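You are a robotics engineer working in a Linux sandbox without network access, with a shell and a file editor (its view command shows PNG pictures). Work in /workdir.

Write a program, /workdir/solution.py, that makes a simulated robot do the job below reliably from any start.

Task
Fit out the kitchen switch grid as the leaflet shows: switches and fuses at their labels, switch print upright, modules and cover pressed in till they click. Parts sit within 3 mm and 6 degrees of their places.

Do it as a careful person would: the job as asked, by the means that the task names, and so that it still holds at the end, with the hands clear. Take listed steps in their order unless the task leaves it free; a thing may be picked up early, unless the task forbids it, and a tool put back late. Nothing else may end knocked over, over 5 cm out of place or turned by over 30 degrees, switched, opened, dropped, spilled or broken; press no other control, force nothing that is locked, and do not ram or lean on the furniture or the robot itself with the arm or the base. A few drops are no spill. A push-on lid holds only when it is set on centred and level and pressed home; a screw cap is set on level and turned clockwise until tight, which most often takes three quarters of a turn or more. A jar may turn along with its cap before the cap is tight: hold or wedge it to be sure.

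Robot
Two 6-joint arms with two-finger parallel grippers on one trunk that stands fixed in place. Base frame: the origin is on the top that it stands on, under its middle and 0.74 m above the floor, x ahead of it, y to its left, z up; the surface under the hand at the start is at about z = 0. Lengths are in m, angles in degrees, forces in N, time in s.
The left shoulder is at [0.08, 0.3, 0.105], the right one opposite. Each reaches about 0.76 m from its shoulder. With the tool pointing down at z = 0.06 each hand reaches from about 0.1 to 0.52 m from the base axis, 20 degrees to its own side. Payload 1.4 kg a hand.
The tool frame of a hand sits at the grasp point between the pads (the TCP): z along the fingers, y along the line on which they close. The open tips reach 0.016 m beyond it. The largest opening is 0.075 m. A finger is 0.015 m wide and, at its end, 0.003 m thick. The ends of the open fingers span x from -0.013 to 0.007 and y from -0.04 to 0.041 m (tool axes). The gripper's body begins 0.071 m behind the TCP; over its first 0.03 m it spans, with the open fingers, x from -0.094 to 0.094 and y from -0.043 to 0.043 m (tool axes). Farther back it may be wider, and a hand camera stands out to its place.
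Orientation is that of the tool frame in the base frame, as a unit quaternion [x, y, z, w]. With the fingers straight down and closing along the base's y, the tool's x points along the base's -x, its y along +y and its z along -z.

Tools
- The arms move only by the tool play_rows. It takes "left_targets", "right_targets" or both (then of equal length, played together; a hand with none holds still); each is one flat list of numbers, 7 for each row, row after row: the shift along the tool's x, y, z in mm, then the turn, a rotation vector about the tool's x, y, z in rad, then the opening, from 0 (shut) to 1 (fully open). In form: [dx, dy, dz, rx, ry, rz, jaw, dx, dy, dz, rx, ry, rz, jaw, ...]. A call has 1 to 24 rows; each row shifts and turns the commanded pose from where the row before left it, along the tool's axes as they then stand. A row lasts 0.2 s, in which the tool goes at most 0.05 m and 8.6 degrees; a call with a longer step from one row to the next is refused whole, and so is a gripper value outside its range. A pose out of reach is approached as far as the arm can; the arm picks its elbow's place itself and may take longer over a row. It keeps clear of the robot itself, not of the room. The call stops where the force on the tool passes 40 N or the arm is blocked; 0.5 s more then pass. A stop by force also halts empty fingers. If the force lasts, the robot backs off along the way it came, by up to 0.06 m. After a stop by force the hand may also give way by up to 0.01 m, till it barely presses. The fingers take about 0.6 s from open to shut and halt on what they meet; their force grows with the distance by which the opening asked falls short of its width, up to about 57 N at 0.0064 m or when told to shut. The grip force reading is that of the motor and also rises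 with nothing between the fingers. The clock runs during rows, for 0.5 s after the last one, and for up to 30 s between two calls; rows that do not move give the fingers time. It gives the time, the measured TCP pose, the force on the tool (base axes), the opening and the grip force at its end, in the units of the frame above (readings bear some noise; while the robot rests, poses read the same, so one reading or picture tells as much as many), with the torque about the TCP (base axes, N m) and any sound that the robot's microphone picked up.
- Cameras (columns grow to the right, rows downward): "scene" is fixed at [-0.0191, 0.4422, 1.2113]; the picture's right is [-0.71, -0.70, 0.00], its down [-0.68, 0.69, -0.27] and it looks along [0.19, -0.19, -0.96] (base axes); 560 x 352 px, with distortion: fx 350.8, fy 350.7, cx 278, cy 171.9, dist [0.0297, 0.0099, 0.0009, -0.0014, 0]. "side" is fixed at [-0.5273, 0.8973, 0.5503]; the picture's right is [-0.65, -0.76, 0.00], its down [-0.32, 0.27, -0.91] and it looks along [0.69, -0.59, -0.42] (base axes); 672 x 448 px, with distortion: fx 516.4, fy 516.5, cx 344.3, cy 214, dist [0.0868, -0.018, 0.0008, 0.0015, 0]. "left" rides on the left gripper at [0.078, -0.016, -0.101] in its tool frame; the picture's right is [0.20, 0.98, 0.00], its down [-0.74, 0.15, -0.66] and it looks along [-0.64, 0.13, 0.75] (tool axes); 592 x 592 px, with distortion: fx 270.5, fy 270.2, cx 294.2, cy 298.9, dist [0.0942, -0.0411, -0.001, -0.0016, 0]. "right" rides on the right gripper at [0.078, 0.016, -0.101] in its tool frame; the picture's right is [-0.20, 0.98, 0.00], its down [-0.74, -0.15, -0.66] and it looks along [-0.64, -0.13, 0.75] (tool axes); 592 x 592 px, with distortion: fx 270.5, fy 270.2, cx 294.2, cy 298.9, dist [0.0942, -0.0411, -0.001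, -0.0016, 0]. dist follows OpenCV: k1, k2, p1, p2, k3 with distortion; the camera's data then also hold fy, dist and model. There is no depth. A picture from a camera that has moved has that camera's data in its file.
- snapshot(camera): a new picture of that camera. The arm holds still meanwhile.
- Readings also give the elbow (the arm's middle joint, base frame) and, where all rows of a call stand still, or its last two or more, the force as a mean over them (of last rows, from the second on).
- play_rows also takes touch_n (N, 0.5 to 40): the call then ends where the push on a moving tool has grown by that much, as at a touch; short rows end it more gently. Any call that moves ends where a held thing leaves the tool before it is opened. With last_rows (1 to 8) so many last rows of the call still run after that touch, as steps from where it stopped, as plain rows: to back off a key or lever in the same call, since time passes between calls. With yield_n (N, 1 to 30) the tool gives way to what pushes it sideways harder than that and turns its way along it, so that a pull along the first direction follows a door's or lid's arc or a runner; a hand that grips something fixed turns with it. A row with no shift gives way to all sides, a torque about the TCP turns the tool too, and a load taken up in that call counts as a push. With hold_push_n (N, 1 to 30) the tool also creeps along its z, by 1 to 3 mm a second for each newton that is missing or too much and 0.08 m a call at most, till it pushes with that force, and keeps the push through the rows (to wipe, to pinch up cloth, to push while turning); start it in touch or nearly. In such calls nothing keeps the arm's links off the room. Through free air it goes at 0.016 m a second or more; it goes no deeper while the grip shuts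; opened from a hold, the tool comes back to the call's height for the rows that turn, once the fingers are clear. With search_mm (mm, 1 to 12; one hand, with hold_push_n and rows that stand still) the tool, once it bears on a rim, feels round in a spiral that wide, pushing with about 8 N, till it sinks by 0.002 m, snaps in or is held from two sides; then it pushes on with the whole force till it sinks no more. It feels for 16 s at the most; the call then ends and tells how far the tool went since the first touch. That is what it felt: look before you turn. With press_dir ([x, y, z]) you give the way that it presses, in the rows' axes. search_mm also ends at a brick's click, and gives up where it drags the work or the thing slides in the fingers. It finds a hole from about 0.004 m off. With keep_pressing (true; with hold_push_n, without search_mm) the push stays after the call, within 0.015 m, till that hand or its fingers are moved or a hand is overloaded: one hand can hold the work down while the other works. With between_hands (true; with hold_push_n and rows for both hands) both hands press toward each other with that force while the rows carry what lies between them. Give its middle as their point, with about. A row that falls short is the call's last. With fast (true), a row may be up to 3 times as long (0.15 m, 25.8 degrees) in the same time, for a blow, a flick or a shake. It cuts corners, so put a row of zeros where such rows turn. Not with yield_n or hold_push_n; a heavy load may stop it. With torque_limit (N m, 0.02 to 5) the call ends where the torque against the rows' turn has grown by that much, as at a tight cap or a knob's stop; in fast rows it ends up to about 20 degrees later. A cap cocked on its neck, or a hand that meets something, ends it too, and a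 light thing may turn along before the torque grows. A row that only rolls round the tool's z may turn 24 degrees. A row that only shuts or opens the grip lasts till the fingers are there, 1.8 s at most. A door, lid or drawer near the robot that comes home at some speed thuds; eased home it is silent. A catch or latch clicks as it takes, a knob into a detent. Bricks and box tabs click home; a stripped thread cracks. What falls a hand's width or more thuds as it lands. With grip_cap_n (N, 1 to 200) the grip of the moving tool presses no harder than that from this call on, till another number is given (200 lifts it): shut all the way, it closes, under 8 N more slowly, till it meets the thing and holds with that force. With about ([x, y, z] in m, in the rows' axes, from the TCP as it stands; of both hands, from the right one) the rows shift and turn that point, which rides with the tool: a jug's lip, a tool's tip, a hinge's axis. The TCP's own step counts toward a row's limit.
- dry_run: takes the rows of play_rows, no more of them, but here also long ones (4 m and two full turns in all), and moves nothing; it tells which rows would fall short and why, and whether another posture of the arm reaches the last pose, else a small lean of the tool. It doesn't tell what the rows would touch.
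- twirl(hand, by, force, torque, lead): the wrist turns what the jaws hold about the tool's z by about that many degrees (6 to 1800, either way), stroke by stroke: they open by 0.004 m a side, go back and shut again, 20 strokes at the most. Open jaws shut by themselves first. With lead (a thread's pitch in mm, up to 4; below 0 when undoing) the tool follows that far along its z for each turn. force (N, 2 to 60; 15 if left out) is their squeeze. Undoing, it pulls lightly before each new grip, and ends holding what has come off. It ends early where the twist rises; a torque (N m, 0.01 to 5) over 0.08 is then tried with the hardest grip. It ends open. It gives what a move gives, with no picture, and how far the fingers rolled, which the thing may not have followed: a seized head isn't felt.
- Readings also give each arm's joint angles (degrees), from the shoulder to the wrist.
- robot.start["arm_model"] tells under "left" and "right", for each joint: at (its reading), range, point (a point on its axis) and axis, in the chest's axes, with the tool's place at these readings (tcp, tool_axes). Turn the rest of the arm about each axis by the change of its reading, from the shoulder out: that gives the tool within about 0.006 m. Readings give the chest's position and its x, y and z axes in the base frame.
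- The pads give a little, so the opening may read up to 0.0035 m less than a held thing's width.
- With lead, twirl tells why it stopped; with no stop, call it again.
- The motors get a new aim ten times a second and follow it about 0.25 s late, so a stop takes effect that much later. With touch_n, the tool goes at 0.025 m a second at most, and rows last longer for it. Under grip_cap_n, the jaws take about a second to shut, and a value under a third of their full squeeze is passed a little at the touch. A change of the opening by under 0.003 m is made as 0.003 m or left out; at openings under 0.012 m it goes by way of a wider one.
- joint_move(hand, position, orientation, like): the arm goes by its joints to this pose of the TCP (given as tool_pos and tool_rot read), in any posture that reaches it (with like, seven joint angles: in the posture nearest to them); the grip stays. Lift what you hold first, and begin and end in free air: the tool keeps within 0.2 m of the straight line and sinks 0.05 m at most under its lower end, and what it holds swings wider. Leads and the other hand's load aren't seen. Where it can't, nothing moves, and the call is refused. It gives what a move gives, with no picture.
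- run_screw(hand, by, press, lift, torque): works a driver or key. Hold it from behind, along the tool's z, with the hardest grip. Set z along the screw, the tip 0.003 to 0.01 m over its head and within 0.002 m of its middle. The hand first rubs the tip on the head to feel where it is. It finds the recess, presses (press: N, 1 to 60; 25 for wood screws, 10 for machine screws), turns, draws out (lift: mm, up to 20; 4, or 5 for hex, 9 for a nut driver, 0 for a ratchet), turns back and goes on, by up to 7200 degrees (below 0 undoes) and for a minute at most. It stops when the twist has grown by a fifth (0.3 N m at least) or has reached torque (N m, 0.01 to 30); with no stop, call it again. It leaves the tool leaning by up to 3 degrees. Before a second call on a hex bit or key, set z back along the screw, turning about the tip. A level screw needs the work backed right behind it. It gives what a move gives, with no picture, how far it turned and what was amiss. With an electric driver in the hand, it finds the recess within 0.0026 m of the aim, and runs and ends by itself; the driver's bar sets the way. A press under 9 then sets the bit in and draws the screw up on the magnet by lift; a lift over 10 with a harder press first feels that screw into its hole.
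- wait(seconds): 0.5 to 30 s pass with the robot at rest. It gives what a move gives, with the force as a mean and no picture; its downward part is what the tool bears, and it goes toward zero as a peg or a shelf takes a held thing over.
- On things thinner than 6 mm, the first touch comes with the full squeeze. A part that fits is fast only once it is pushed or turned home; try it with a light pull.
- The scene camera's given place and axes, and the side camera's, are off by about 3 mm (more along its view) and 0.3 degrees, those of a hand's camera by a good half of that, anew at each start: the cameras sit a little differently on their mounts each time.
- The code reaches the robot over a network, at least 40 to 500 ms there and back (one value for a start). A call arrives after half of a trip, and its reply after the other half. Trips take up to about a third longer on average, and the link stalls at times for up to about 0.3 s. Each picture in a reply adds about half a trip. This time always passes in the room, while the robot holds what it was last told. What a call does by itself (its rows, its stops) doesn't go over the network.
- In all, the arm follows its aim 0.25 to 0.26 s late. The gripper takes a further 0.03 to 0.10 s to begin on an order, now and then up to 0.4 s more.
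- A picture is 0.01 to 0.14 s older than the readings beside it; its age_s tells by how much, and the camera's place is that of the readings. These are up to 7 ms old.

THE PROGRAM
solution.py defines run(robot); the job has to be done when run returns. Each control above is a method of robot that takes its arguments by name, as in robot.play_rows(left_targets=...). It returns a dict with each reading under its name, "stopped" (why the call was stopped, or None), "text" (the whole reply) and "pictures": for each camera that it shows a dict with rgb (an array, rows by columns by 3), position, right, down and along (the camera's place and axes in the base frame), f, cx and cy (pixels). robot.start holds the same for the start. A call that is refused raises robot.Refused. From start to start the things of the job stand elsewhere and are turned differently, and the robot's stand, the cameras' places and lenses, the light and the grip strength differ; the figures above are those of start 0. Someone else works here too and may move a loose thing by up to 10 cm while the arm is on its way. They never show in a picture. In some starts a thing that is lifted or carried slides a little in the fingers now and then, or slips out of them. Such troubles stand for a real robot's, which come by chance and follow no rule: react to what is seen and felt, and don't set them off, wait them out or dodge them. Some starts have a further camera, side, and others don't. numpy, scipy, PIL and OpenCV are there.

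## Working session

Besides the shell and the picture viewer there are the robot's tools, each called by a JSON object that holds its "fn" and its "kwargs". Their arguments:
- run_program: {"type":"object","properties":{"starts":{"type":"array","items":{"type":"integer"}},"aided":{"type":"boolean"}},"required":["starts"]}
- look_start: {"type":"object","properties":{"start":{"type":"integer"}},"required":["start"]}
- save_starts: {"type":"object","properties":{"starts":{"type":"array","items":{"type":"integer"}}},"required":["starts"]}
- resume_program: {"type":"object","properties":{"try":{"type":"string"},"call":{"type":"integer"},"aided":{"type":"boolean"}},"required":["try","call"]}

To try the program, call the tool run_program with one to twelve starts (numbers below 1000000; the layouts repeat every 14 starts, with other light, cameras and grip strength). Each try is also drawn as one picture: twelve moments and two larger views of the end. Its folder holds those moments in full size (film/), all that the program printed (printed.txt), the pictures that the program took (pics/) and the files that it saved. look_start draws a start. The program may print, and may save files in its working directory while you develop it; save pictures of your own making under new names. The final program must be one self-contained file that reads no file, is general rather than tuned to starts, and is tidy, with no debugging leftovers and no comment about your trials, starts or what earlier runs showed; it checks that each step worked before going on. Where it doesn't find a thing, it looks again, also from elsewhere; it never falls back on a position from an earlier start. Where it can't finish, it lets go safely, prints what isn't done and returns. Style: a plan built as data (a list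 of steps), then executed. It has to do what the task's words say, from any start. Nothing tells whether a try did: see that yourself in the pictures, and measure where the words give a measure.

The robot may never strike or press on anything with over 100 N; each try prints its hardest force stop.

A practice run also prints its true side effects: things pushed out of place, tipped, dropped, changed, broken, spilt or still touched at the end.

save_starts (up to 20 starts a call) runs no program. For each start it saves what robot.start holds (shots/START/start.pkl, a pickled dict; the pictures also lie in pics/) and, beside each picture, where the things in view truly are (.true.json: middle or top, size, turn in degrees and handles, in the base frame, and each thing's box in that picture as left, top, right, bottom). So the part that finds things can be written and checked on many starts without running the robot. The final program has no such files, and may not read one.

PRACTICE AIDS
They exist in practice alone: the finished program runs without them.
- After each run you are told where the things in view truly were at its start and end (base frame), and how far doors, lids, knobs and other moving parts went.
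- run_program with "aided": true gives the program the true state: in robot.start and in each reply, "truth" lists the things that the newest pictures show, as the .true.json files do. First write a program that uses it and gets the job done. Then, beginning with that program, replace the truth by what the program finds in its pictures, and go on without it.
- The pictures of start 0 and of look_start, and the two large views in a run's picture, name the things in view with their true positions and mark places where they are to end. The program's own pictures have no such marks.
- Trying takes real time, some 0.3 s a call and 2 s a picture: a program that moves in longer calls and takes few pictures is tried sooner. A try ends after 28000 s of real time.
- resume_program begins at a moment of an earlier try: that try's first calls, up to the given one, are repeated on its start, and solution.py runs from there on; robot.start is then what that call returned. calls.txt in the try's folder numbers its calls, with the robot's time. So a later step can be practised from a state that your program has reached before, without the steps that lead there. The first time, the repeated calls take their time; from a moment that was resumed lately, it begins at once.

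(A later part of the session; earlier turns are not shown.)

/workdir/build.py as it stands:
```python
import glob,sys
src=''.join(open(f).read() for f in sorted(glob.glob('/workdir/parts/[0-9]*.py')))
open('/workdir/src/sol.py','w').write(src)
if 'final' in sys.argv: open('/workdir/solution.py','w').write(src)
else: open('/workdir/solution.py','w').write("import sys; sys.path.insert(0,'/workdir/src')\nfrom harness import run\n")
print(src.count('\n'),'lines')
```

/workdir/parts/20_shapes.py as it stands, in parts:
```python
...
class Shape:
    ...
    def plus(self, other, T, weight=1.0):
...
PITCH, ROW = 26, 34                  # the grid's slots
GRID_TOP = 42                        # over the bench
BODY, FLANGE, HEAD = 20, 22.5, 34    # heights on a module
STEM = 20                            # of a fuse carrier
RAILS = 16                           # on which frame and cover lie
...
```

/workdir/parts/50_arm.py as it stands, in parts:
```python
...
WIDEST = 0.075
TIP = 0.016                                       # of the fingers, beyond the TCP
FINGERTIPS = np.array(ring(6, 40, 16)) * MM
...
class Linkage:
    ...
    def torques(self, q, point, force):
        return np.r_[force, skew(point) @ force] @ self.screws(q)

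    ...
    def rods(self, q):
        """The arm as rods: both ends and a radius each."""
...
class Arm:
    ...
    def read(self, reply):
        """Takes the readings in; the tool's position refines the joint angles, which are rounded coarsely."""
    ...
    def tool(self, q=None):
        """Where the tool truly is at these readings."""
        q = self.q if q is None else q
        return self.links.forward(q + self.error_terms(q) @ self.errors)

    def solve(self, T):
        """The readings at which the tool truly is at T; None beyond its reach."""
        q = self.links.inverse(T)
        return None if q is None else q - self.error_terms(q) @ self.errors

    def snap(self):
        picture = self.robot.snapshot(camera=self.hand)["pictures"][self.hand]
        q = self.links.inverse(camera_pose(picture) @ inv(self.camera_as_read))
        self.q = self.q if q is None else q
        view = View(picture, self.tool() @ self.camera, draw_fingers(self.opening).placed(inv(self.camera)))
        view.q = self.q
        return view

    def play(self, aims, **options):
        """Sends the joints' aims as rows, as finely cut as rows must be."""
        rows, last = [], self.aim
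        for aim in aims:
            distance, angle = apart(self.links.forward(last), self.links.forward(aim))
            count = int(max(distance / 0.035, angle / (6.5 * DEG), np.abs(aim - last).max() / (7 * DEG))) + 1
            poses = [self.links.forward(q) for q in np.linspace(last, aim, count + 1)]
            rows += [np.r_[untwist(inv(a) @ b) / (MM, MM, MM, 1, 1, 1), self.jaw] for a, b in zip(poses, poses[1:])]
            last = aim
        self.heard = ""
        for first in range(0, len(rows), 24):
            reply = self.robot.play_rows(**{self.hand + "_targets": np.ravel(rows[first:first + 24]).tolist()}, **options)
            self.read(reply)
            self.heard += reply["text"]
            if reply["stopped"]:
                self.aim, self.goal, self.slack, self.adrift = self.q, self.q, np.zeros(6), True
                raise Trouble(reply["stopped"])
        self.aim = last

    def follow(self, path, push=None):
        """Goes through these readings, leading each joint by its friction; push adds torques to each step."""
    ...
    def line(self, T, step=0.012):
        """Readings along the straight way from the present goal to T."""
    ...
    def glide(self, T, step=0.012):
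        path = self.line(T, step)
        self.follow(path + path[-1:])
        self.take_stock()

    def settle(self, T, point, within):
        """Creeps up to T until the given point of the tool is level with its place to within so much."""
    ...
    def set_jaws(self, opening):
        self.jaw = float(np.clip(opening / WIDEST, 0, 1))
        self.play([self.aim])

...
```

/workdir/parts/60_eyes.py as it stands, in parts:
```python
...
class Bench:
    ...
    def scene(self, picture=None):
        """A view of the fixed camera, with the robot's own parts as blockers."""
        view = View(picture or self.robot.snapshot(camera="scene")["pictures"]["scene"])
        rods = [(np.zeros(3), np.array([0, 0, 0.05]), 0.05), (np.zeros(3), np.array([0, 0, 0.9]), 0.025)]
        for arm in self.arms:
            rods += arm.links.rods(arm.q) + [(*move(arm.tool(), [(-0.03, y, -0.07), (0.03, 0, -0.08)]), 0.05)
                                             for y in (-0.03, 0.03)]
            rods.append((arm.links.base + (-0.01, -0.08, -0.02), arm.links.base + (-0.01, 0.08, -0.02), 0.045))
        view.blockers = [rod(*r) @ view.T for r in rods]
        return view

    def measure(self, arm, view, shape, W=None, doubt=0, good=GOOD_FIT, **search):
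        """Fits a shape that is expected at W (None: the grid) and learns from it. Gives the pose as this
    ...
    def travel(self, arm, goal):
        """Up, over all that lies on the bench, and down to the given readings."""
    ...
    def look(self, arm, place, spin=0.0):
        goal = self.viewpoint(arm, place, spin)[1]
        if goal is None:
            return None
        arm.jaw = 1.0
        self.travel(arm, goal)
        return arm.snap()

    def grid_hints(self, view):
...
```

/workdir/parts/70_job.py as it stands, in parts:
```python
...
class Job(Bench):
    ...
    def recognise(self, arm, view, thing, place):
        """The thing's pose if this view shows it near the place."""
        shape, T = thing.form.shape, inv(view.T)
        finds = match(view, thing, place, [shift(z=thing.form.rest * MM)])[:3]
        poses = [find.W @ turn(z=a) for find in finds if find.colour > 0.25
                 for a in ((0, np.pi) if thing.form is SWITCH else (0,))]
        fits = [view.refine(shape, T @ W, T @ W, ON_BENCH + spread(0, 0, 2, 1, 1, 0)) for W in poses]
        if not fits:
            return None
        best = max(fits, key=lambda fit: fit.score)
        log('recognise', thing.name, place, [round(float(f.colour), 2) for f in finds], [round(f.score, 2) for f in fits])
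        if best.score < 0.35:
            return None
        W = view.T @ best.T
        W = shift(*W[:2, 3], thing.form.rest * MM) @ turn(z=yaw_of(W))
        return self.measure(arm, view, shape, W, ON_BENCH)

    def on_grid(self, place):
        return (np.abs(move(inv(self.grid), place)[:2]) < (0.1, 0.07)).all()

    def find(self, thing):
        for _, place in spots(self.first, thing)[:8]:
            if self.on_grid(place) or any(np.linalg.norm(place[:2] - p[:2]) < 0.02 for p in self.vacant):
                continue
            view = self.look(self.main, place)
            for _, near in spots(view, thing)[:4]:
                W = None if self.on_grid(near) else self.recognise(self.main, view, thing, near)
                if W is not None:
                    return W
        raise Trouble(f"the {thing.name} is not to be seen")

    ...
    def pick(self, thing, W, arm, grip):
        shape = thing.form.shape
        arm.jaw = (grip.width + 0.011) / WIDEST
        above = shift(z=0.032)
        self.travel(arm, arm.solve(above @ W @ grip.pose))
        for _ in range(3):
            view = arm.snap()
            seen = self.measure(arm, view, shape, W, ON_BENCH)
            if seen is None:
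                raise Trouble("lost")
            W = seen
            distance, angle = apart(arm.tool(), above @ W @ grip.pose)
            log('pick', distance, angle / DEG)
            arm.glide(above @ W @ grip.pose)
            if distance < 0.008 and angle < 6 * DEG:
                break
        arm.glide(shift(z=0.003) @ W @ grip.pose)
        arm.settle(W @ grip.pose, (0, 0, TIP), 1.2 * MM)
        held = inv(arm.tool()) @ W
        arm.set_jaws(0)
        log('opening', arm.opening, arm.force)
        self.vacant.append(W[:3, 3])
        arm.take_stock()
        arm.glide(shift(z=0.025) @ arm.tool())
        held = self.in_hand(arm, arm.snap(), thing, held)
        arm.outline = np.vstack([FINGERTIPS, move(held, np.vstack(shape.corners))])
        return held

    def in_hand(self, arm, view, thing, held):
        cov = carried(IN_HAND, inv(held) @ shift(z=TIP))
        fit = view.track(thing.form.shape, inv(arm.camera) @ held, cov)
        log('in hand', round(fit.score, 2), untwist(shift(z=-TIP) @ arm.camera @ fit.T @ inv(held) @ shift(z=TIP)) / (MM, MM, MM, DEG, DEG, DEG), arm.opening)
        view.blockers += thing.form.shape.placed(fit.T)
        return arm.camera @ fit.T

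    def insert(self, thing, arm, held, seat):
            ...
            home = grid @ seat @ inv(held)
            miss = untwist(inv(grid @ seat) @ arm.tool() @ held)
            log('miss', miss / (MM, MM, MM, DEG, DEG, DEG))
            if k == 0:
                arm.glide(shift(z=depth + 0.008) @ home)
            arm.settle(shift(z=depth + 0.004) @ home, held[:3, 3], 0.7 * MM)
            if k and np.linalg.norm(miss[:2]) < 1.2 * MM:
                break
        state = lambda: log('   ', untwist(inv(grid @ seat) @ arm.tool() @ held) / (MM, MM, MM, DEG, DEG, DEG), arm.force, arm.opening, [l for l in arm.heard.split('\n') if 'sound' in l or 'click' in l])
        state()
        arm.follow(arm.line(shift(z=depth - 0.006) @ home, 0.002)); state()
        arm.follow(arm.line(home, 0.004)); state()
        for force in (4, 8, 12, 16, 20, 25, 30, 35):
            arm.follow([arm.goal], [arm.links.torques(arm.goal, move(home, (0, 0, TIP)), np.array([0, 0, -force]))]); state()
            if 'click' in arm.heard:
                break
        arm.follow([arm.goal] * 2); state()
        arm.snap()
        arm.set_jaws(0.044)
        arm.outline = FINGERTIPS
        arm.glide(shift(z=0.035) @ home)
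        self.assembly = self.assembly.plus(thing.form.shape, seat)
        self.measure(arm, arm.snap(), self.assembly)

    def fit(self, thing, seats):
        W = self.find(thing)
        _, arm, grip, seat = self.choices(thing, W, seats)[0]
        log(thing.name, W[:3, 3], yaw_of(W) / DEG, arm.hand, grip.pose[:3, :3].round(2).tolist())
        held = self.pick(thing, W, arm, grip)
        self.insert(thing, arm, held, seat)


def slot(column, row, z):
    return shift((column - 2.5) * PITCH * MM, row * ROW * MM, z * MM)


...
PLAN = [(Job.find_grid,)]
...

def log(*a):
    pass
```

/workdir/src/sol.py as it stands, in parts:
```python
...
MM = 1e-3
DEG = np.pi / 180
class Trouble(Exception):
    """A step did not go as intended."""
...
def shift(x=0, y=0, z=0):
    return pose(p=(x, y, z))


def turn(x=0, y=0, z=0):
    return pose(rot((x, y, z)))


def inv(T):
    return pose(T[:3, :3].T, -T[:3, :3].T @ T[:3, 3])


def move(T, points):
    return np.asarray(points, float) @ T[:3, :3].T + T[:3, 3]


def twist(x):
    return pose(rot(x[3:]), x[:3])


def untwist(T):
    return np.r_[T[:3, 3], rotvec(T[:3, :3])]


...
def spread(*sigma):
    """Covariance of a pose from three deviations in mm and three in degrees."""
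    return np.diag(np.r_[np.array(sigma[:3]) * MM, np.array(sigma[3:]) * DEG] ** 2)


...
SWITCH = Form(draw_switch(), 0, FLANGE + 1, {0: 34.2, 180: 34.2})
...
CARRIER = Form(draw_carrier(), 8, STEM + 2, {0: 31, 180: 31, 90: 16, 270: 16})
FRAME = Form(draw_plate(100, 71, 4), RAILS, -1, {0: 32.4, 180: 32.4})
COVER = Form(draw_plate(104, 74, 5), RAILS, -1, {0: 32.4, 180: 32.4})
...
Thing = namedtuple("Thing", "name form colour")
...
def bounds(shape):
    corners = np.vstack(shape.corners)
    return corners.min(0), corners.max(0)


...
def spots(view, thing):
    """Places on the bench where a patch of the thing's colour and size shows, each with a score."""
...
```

View /workdir/w/a.png

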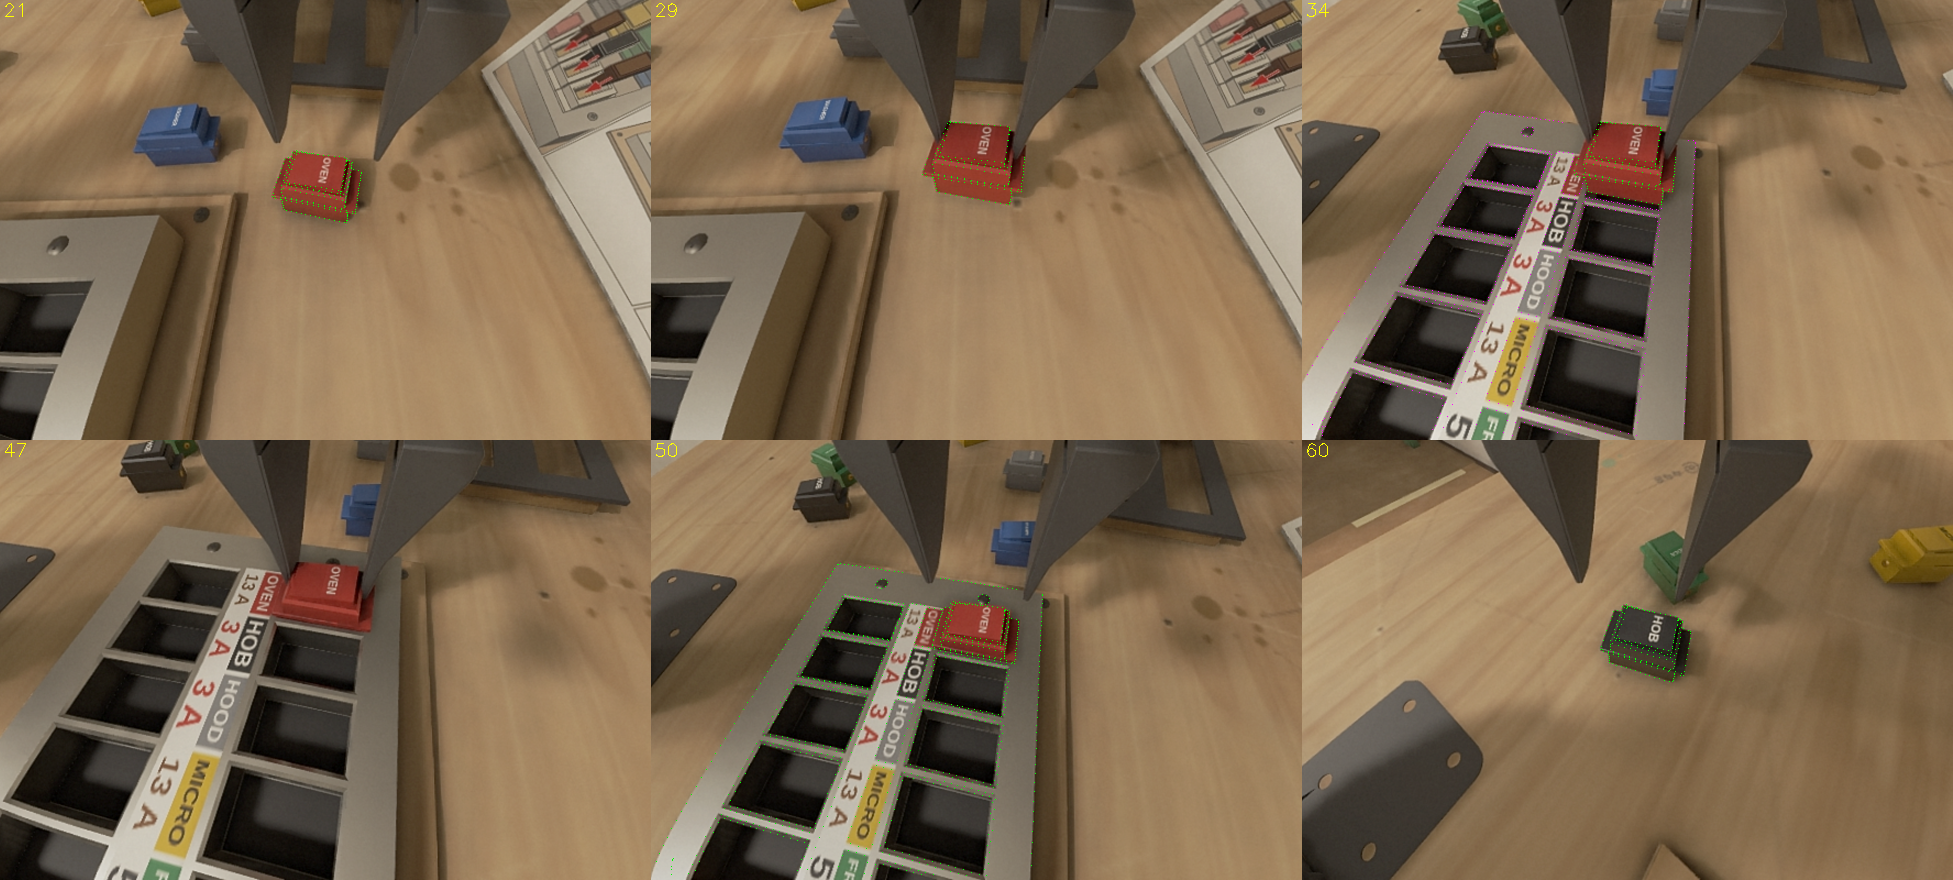

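```bash
cd /workdir/parts && python - <<'E'
p='50_arm.py'; s=open(p).read()
s=s.replace('''            self.heard += reply["text"]
            if reply["stopped"]:
                self.aim, self.goal, self.slack, self.adrift = self.q, self.q, np.zeros(6), True
                raise Trouble(reply["stopped"])''','''            self.heard += str(reply.get("heard", ""))
            if reply["stopped"] or "out of reach" in reply["text"]:
                self.aim, self.goal, self.slack, self.adrift = self.q, self.q, np.zeros(6), True
                raise Trouble(reply["stopped"] or "the arm fell short")''')
open(p,'w').write(s)
p='20_shapes.py'; s=open(p).read()
s=s.replace("GRID_TOP = 42 ","GRID_TOP = 44 ")
open(p,'w').write(s)
p='60_eyes.py'; s=open(p).read()
s=s.replace('''            rods.append((arm.links.base + (-0.01, -0.08, -0.02), arm.links.base + (-0.01, 0.08, -0.02), 0.045))''','''            rods.append((arm.links.base + (-0.01, -0.08, 0), arm.links.base + (-0.01, 0.08, 0), 0.045))''')
open(p,'w').write(s)
p='70_job.py'; s=open(p).read()
s=s.replace('''            if self.on_grid(place) or any(np.linalg.norm(place[:2] - p[:2]) < 0.02 for p in self.vacant):''','''            if self.on_grid(place) or any(np.linalg.norm(place[:2] - p[:2]) < 0.015 for p in self.vacant) or any(np.linalg.norm(place - a.links.base) < 0.09 for a in self.arms):''')
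s=s.replace('''        for _, place in spots(self.first, thing)[:8]:''','''        for _, place in spots(self.first, thing._replace(colour="red") if thing.form is CARRIER else thing)[:12]:
            if thing.form is CARRIER and place[1] > self.grid[1, 3] - 0.25:
                continue
            if thing.form is SWITCH and place[1] < self.grid[1, 3]:
                continue
            if thing.form is CARRIER:
                place = place + (0, 0.016, 0)''')
s=s.replace('''        held = inv(arm.tool()) @ W
''','''        x = untwist(inv(shift(z=TIP)) @ inv(arm.tool()) @ W @ grip.pose @ shift(z=TIP))
        held = shift(z=TIP) @ twist(x * (1, 0, 1, 0, 1, 0)) @ shift(z=-TIP) @ inv(grip.pose)
''')
s=s.replace('''[l for l in arm.heard.split('\\n') if 'sound' in l or 'click' in l])''','''arm.heard)''')
s=s.replace('''        for force in (4, 8, 12, 16, 20, 25, 30, 35):
            arm.follow([arm.goal], [arm.links.torques(arm.goal, move(home, (0, 0, TIP)), np.array([0, 0, -force]))]); state()
            if 'click' in arm.heard:
                break
''','''        for force in (8, 16, 24, 32):
            if arm.heard:
                break
            arm.follow([arm.goal], [arm.links.torques(arm.goal, move(home, (0, 0, TIP)), np.array([0, 0, -force]))]); state()
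''')
s=s.replace('''        arm.snap()
        arm.set_jaws(0.044)''','''        arm.set_jaws(arm.opening + 0.009)''')
s=s.replace('''        self.insert(thing, arm, held, seat)
''','''        (self.lay if thing.form.rest == RAILS else self.insert)(thing, arm, held, seat)

    def lay(self, thing, arm, held, seat):
        top = shift(z=0.027 - seat[2, 3])
        self.travel(arm, arm.solve(shift(z=0.015) @ top @ self.grid @ seat @ inv(held)))
        for k in range(4):
            view = arm.snap()
            held = self.in_hand(arm, view, thing, held)
            grid = self.measure(arm, view, self.assembly)
            home = grid @ seat @ inv(held)
            miss = untwist(inv(grid @ seat) @ arm.tool() @ held)
            log('miss', miss / (MM, MM, MM, DEG, DEG, DEG))
            if k and np.linalg.norm(miss[:2]) < 0.8 * MM:
                break
            arm.settle(top @ home, held[:3, 3], 0.6 * MM)
        arm.set_jaws(arm.opening + 0.006)
        log('released', arm.heard)
        arm.outline = FINGERTIPS
        arm.glide(shift(z=0.02) @ arm.tool())
        view = arm.snap()
        W = self.measure(arm, view, thing.form.shape, grid @ seat @ shift(z=0.002), spread(2, 2, 4, 3, 2, 1))
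        log('lies', untwist(inv(grid @ seat) @ W) / (MM, MM, MM, DEG, DEG, DEG))
        self.assembly = self.assembly.plus(thing.form.shape, seat, 0.3)
        arm.set_jaws(0)
        home = grid @ seat @ shift(z=bounds(thing.form.shape)[1][2]) @ inv(held)
        home = shift(z=grid[2, 3] + seat[2, 3] + bounds(thing.form.shape)[1][2] + TIP - home[2, 3]) @ home
        arm.glide(shift(z=0.02) @ home)
        arm.settle(shift(z=0.015) @ home, (0, 0, TIP), 1.5 * MM)
        state = lambda: log('   ', untwist(inv(home) @ arm.tool()) / (MM, MM, MM, DEG, DEG, DEG), arm.force, arm.opening, arm.heard)
        arm.follow(arm.line(home, 0.004)); state()
        for force in (4, 8, 12, 16, 24, 32):
            if arm.heard:
                break
            arm.follow([arm.goal], [arm.links.torques(arm.goal, move(home, (0, 0, TIP)), np.array([0, 0, -force]))]); state()
        arm.follow([arm.goal] * 2); state()
        arm.glide(shift(z=0.04) @ home)
        arm.set_jaws(WIDEST)
        self.measure(arm, arm.snap(), self.assembly)
''')
s=s.replace('''

def log(''','''PLAN += [(Job.fit, Thing("fuse carrier", CARRIER, colour), [slot(k, -1, HEAD - BODY - STEM) @ turn(z=a) for a in (0, np.pi)])
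         for k, colour in enumerate(("brown", "red", "red", "brown", "black", "brown"))]
PLAN += [(Job.fit, Thing("locking frame", FRAME, "black"), [shift(z=(FLANGE - BODY) * MM) @ turn(z=a) for a in (0, np.pi)]),
         (Job.fit, Thing("cover", COVER, "white"), [shift(z=(FLANGE - BODY + 4) * MM) @ turn(z=a) for a in (0, np.pi)])]


def log(''')
s=s.replace('[round(f.score, 2) for f in fits]','[round(float(f.score), 2) for f in fits]')
open(p,'w').write(s)
E
cd /workdir && echo '{}' > cfg.json && python build.py
```

```text
1151 lines
```

{"fn": "run_program", "kwargs": {"starts": [0], "aided": true}}

```text
start 0: the program ran to its end; ended at 125 s after 72 calls; force stops 1, the hardest at 40 N; side effects: sg switch0 is still touched; sg switch1 is still touched; picture: runs/009_start0/film.png
truly, at the start (base frame, m): thirteen amp fuse carrier middle [0.137, -0.158, 0.023], turned 155.0 degrees; three amp fuse carrier middle [0.12, -0.086, 0.023], turned 155.0 degrees; three amp fuse carrier middle [0.179, -0.178, 0.023], turned 155.0 degrees; thirteen amp fuse carrier middle [0.204, -0.125, 0.023], turned 155.0 degrees; five amp fuse carrier middle [0.162, -0.106, 0.023], turned 155.0 degrees; thirteen amp fuse carrier middle [0.096, -0.139, 0.023], turned 155.0 degrees; locking frame middle [0.435, 0.607, 0.018], turned -96.0 degrees; oven switch module middle [0.404, 0.425, 0.019], turned -103.0 degrees; hob switch module middle [0.126, 0.485, 0.019], turned -70.0 degrees; hood switch module middle [0.313, 0.568, 0.019], turned -93.0 degrees; microwave switch module middle [0.239, 0.651, 0.019], turned -51.0 degrees; fridge switch module middle [0.109, 0.542, 0.019], turned -113.0 degrees; washer switch module middle [0.317, 0.462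, 0.019], turned -87.0 degrees; fuse module middle [0.119, 0.2, 0.017], turned -62.0 degrees; fuse module middle [0.156, 0.06, 0.017], turned -78.0 degrees; fuse module middle [0.09, 0.076, 0.017], turned -81.0 degrees
truly, at the end (base frame, m): thirteen amp fuse carrier middle [0.137, -0.158, 0.023], turned 155.0 degrees; three amp fuse carrier middle [0.12, -0.086, 0.023], turned 155.0 degrees; three amp fuse carrier middle [0.179, -0.178, 0.023], turned 155.0 degrees; thirteen amp fuse carrier middle [0.204, -0.125, 0.023], turned 155.0 degrees; five amp fuse carrier middle [0.162, -0.106, 0.023], turned 155.0 degrees; thirteen amp fuse carrier middle [0.096, -0.139, 0.023], turned 155.0 degrees; locking frame middle [0.435, 0.607, 0.018], turned -96.0 degrees; oven switch module middle [0.299, 0.365, 0.043], turned -91.0 degrees; hob switch module middle [0.299, 0.339, 0.046], turned -90.0 degrees; hood switch module middle [0.313, 0.568, 0.019], turned -93.0 degrees; microwave switch module middle [0.239, 0.651, 0.019], turned -51.0 degrees; fridge switch module middle [0.109, 0.542, 0.019], turned -113.0 degrees; washer switch module middle [0.317, 0.462, 0.019], turned -87.0 degrees; fuse module middle [0.119, 0.2, 0.017], turned -62.0 degrees; fuse module middle [0.156, 0.06, 0.017], turned -78.0 degrees; fuse module middle [0.09, 0.076, 0.017], turned -81.0 degrees
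t
    arm.follow([arm.goal], [arm.links.torques(arm.goal, move(home, (0, 0, TIP)), np.array([0, 0, -force]))]); state()
    ~~~~~~~~~~^^^^^^^^^^^^^^^^^^^^^^^^^^^^^^^^^^^^^^^^^^^^^^^^^^^^^^^^^^^^^^^^^^^^^^^^^^^^^^^^^^^^^^^^^^^^^^
  File "/workdir/src/sol.py", line 712, in follow
    self.play(aims)
    ~~~~~~~~~^^^^^^
  File "/workdir/src/sol.py", line 702, in play
    raise Trouble(reply["stopped"] or "the arm fell short")
sol.Trouble: stopped in row 1 (left hand): the force on the tool passed its limit at 40 N (the readings are from after the stop); the commanded pose is now the measured one
```

```bash
cd /workdir && grep -v "measure\|in hand\|errors" runs/009_start0/log.txt | cut -c1-170 | head -150
```

```text
[0] === step 0 t 0 real 0
[16] === step 1 t 41.7 real 30
[19] recognise oven switch [0.4  0.42 0.03] [0.85, 0.86, 0.72] [0.48, 0.45, 0.48, 0.45, 0.24, 0.23]
[19] oven switch [0.41 0.42 0.  ] -104.2207 left [[1.0, -0.0, 0.0], [-0.0, -1.0, 0.0], [0.0, 0.0, -1.0]]
[21] pick 0.005 0.7416
[25] opening 0.033 [ 0.6 -0.6  2.1]
[29] miss [-1.82  0.75 42.55  0.4   0.74  0.24]
[34] miss [-0.12  1.77 24.42  0.43 -0.07 -0.11]
[38] miss [-0.29  0.61 24.14 -0.23  0.01  0.1 ]
[42]     [ 0.51  0.01 24.87 -0.    0.1  -0.18] [-2.7  0.2 -0.9] 0.033 
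[43]     [-0.41 -0.04 17.16  0.29  0.23  0.01] [-0.1  1.   3.4] 0.033 
[44]     [-1.09  0.02  7.2   0.64  0.16  0.22] [-0.4 -0.2  4.9] 0.033 
[45]     [-1.84 -0.54  4.55  0.43  0.43  0.15] [-0.5 -0.4 12.4] 0.033 
[46]     [-1.96 -1.09  0.02  0.3   0.48  0.15] [ 0.3  0.4 15.4] 0.033 snap
[47]     [-1.2  -0.9   0.48  0.4   0.06  0.33] [-0.7 -0.6  1.4] 0.033 
[50] === step 2 t 90.5 real 74
[52] recognise hob switch [0.13 0.48 0.03] [0.7, 0.69, 0.66] [0.58, 0.55, 0.57, 0.55, 0.33, 0.31]
[52] hob switch [ 0.13  0.48 -0.  ] -72.0788 left [[1.0, -0.0, 0.0], [-0.0, -1.0, 0.0], [0.0, 0.0, -1.0]]
[54] pick 0.0023 0.9942
[58] opening 0.033 [ 0.1 -0.7  1.9]
[62] miss [-1.01 -0.82 42.61 -0.2  -0.05 -0.05]
[66] miss [-0.01  0.9  22.92 -0.13 -0.02  0.16]
[67]     [-0.48 -0.09 23.19 -0.1  -0.03 -0.05] [ 1.   0.1 -0.4] 0.033 
[68]     [ 0.18  0.14 16.88  0.08  0.11 -0.19] [0.9 1.1 4.3] 0.033 
[69]     [-0.78 -0.28  5.99  0.38  0.35 -0.15] [-0.2  0.9  5.6] 0.033 
[70]     [-1.91 -0.98  3.63  0.13  0.68 -0.18] [-0.1  0.9 11.2] 0.033 
[71]     [-1.9  -1.15  2.79  0.06  0.67 -0.07] [ 0.3  0.9 19.5] 0.033 
[72] Traceback (most recent call last):
  File "/workdir/src/harness.py", line 60, in run
    else: step(job,*args)
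          ~~~~^^^^^^^^^^^
  File "/workdir/src/sol.py", line 1096, in fit
    (self.lay if thing.form.rest == RAILS else self.insert)(thing, arm, held, seat)
    ~~~~~~~~~~~~~~~~~~~~~~~~~~~~~~~~~~~~~~~~~~~~~~~~~~~~~~~^^^^^^^^^^^^^^^^^^^^^^^^
  File "/workdir/src/sol.py", line 1083, in insert
    arm.follow([arm.goal], [arm.links.torques(arm.goal, move(home, (0, 0, TIP)), np.array([0, 0, -force]))]); state()
    ~~~~~~~~~~^^^^^^^^^^^^^^^^^^^^^^^^^^^^^^^^^^^^^^^^^^^^^^^^^^^^^^^^^^^^^^^^^^^^^^^^^^^^^^^^^^^^^^^^^^^^^^
  File "/workdir/src/sol.py", line 712, in follow
    self.play(aims)
    ~~~~~~~~~^^^^^^
  File "/workdir/src/sol.py", line 702, in play
    raise Trouble(reply["stopped"] or "the arm fell short")

[72] end t 124.7 real 104 cpu 9
```

```bash
cd /workdir; wc -l parts/*; cat parts/10_geometry.py parts/20_shapes.py
```

```text
   93 parts/10_geometry.py
  158 parts/20_shapes.py
  202 parts/30_vision.py
   95 parts/40_things.py
  211 parts/50_arm.py
  188 parts/60_eyes.py
  204 parts/70_job.py
 1151 total
"""Fits out the kitchen switch grid as its leaflet shows.

Parts are found by colour and measured by fitting edge models to the hand cameras' pictures. The same
fits calibrate the arms. Lengths are in m, except the drawings of the things, which are in mm.
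"""
import itertools
from collections import namedtuple
from functools import cached_property

import cv2
import numpy as np
from scipy.spatial import ConvexHull
from scipy.spatial.transform import Rotation

MM = 1e-3
DEG = np.pi / 180


class Trouble(Exception):
    """A step did not go as intended."""


# ---------------------------------------------------------------- geometry

def skew(v):
    return np.array([[0, -v[2], v[1]], [v[2], 0, -v[0]], [-v[1], v[0], 0.0]])


def rot(v):
    return cv2.Rodrigues(np.asarray(v, float))[0]


def rotvec(R):
    return Rotation.from_matrix(R).as_rotvec()


def pose(R=None, p=(0, 0, 0)):
    T = np.eye(4)
    T[:3, 3] = p
    if R is not None:
        T[:3, :3] = R
    return T


def shift(x=0, y=0, z=0):
    return pose(p=(x, y, z))


def turn(x=0, y=0, z=0):
    return pose(rot((x, y, z)))


def inv(T):
    return pose(T[:3, :3].T, -T[:3, :3].T @ T[:3, 3])


def move(T, points):
    return np.asarray(points, float) @ T[:3, :3].T + T[:3, 3]


def twist(x):
    return pose(rot(x[3:]), x[:3])


def untwist(T):
    return np.r_[T[:3, 3], rotvec(T[:3, :3])]


def adjoint(T):
    R = T[:3, :3]
    return np.block([[R, skew(T[:3, 3]) @ R], [np.zeros((3, 3)), R]])


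def spread(*sigma):
    """Covariance of a pose from three deviations in mm and three in degrees."""
    return np.diag(np.r_[np.array(sigma[:3]) * MM, np.array(sigma[3:]) * DEG] ** 2)


def carried(cov, T):
    """A pose covariance as seen from the frame in which its own frame stands at T."""
    return adjoint(T) @ cov @ adjoint(T).T


def yaw_of(T):
    return np.arctan2(T[1, 0], T[0, 0])


def apart(A, B):
    """Distance and angle between two poses."""
    x = untwist(inv(A) @ B)
    return np.linalg.norm(x[:3]), np.linalg.norm(x[3:])


# ---------------------------------------------------------------- drawings of the things (mm)

def ring(a, b, z, x=0, y=0):
    return [(x - a, y - b, z), (x + a, y - b, z), (x + a, y + b, z), (x - a, y + b, z)]


class Shape:
    """Convex solids, which hide what lies behind them, and short pieces of the edges that show."""

    def __init__(self):
        self.corners, self.solids = [], []
        self.points, self.steps, self.weights = np.zeros((0, 3)), np.zeros((0, 3)), np.zeros(0)

    def line(self, a, b, weight=1.0, piece=3.0):
        a, b = np.array(a, float), np.array(b, float)
        n = max(1, round(np.linalg.norm(b - a) / piece))
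        self.points = np.vstack([self.points, (a + np.outer((np.arange(n) + 0.5) / n, b - a)) * MM])
        self.steps = np.vstack([self.steps, np.tile((b - a) * MM / n, (n, 1))])
        self.weights = np.r_[self.weights, [weight] * n]

    def loop(self, points, weight=1.0):
        for a, b in zip(points, points[1:] + points[:1]):
            self.line(a, b, weight)

    def solid(self, points):
        points = np.array(points, float) * MM
        self.corners.append(points)
        self.solids.append(np.unique(ConvexHull(points).equations.round(7), axis=0))

    def block(self, low, top, weights=(1, 1, 1)):
        """A solid between two rings; weights are those of its lower, upright and upper edges."""
        self.solid(low + top)
        if weights[0]:
            self.loop(low, weights[0])
        for a, b in zip(low, top) if weights[1] else ():
            self.line(a, b, weights[1])
        if weights[2]:
            self.loop(top, weights[2])

    def plus(self, other, T, weight=1.0):
        both = Shape()
        both.corners = self.corners + [move(T, c) for c in other.corners]
        both.solids = self.solids + other.placed(T)
        both.points = np.vstack([self.points, move(T, other.points)])
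        both.steps = np.vstack([self.steps, other.steps @ T[:3, :3].T])
        both.weights = np.r_[self.weights, other.weights * weight]
        return both

    def placed(self, T):
        return [planes @ inv(T) for planes in self.solids]


PITCH, ROW = 26, 34                  # the grid's slots
GRID_TOP = 44                        # over the bench
BODY, FLANGE, HEAD = 20, 22.5, 34    # heights on a module
STEM = 20                            # of a fuse carrier
RAILS = 16                           # on which frame and cover lie


def draw_fingers(opening):
    s = Shape()
    for side in (1, -1):
        def at(*points):
            return [(x, side * (y + opening / 2 / MM), z) for x, y, z in points]
        tip = at((5.9, 0, 16), (5.9, 3, 16), (-6.4, 3, 15.3), (-6.4, 0, 15.3))
        knee = at((6.2, 1, -11.3), (6.2, 7.7, -11.3), (-28.6, 7.7, -11.3), (-28.6, 1, -11.3))
        root = at((6.8, 2.6, -58), (6.8, 26.5, -58), (-67.5, 26.5, -58), (-67.5, 2.6, -58))
        back, belly = at((6.5, 18.5, -38), (-52.5, 2.1, -40))
        s.solid(tip + knee)
        s.solid(knee + root)
        s.line(tip[0], tip[1], 3, piece=1.5)
        for a, b in ((tip[0], tip[3]), (tip[1], knee[1]), (knee[1], back), (tip[3], belly)):
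            s.line(a, b, piece=1.5)
    s.solid(ring(40, 90, -56, -25) + ring(40, 90, -150, -25))
    return s


def draw_grid():
    """Origin in the middle of the top; x runs along the rows as the labels read, y towards the switches."""
    s = Shape()
    half_x, half_y, slot_x, slot_y, lead, deep = 100, 70, 10.93, 19.4, 1.12, 1.66
    for a, b in zip(ring(half_x, half_y, 0), ring(half_x, half_y, -30)):
        s.line(a, b, 0.5)
    s.loop(ring(half_x, half_y, 0))
    s.loop(ring(half_x, half_y, -30), 0.2)
    s.solid(ring(half_x, half_y, -3) + ring(half_x, half_y, -30))
    columns = (np.arange(6) - 2.5) * PITCH
    xs = [-half_x] + [x + d for x in columns for d in (-slot_x, slot_x)] + [half_x]
    ys = [-half_y] + [y + d for y in (-ROW, ROW) for d in (-slot_y, slot_y)] + [half_y]
    walls = [(x0, x1, -half_y, half_y) for x0, x1 in zip(xs[::2], xs[1::2])]
    walls += [(-half_x, half_x, y0, y1) for y0, y1 in zip(ys[::2], ys[1::2])]
    for x0, x1, y0, y1 in walls:
        a, b, x, y = (x1 - x0) / 2, (y1 - y0) / 2, (x0 + x1) / 2, (y0 + y1) / 2
        s.solid(ring(a - lead, b - lead, 0, x, y) + ring(a, b, -deep, x, y) + ring(a, b, -30, x, y))
    for x in columns:
        for y in (-ROW, ROW):
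            s.loop(ring(slot_x, slot_y, -deep, x, y), 0.7)
            s.loop(ring(slot_x + lead, slot_y + lead, 0, x, y), 0.3)
        s.loop(ring(12.06, 5.05, 0.25, x, 5.45))
    s.line((-78, -10.5, 0.25), (78, -10.5, 0.25))
    for side in (-1, 1):
        s.line((78 * side, -10.5, 0.25), (78 * side, 0, 0.25))
        for y in (-ROW, ROW):
            s.loop([(89 * side + 4 * np.cos(a), y + 4 * np.sin(a), 0) for a in np.arange(8) * np.pi / 4])
    return s


def draw_module():
    s = Shape()
    s.block(ring(10.5, 19, 0), ring(10.5, 19, BODY), (1, 1, 0))
    s.block(ring(12.45, 23, BODY), ring(12.45, 23, FLANGE))
    return s


def draw_switch():
    """The rocker's raised, printed half lies towards y."""
    s = draw_module()
    s.block(ring(11.9, 17.1, FLANGE), ring(11.9, 17.1, HEAD - 1.3), (0.2, 1, 0.6))
    s.block(ring(11.9, 17.1, HEAD - 1.3), ring(10.6, 15.8, HEAD), (0, 0, 0.6))
    s.block(ring(9.6, 14.2, HEAD), ring(9.6, 14.2, 35.3)[:2] + ring(9.6, 14.2, 38.5)[2:], (0.2, 1, 1))
    return s


def draw_holder():
    s = draw_module()
    s.block(ring(11.9, 17.1, FLANGE), ring(11.9, 17.1, HEAD), (0.2, 1, 1))
    s.solids.pop()
    s.solid(ring(11.9, 17.1, FLANGE) + ring(11.9, 17.1, HEAD - 2))
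    for side in (-1, 1):
        s.solid(ring(2.7, 17.1, HEAD, 9.2 * side) + ring(3.25, 17.1, HEAD - 1.5, 8.65 * side))
        s.solid(ring(11.9, 1, HEAD, 0, 16.1 * side) + ring(11.9, 1.6, HEAD - 1.5, 0, 15.5 * side))
    s.loop(ring(5.4, 13.9, HEAD - 1.5))
    s.loop(ring(6.5, 15.1, HEAD), 0.5)
    return s


def draw_carrier():
    s = Shape()
    s.block(ring(5, 13.5, 0), ring(5, 13.5, STEM), (0.5, 0.7, 0))
    s.block(ring(8, 15.5, STEM), ring(8, 15.5, 30))
    return s


def draw_plate(half_x, half_y, thick):
    s = Shape()
    window_x, window_y = 77.8, 17.8
    for a, b, y in ((half_x, half_y, 0), (window_x, window_y, ROW), (window_x, window_y, -ROW)):
        s.loop(ring(a, b, thick, 0, y))
        s.loop(ring(a, b, 0, 0, y), 0.7)
    bars = [(half_x, ROW - window_y, 0, 0)]
    for side in (-1, 1):
        bars.append((half_x, (half_y - ROW - window_y) / 2, 0, side * (half_y + ROW + window_y) / 2))
        bars.append(((half_x - window_x) / 2, half_y, side * (half_x + window_x) / 2, 0))
    for a, b, x, y in bars:
        s.solid(ring(a, b, 0, x, y) + ring(a, b, thick, x, y))
    return s
```

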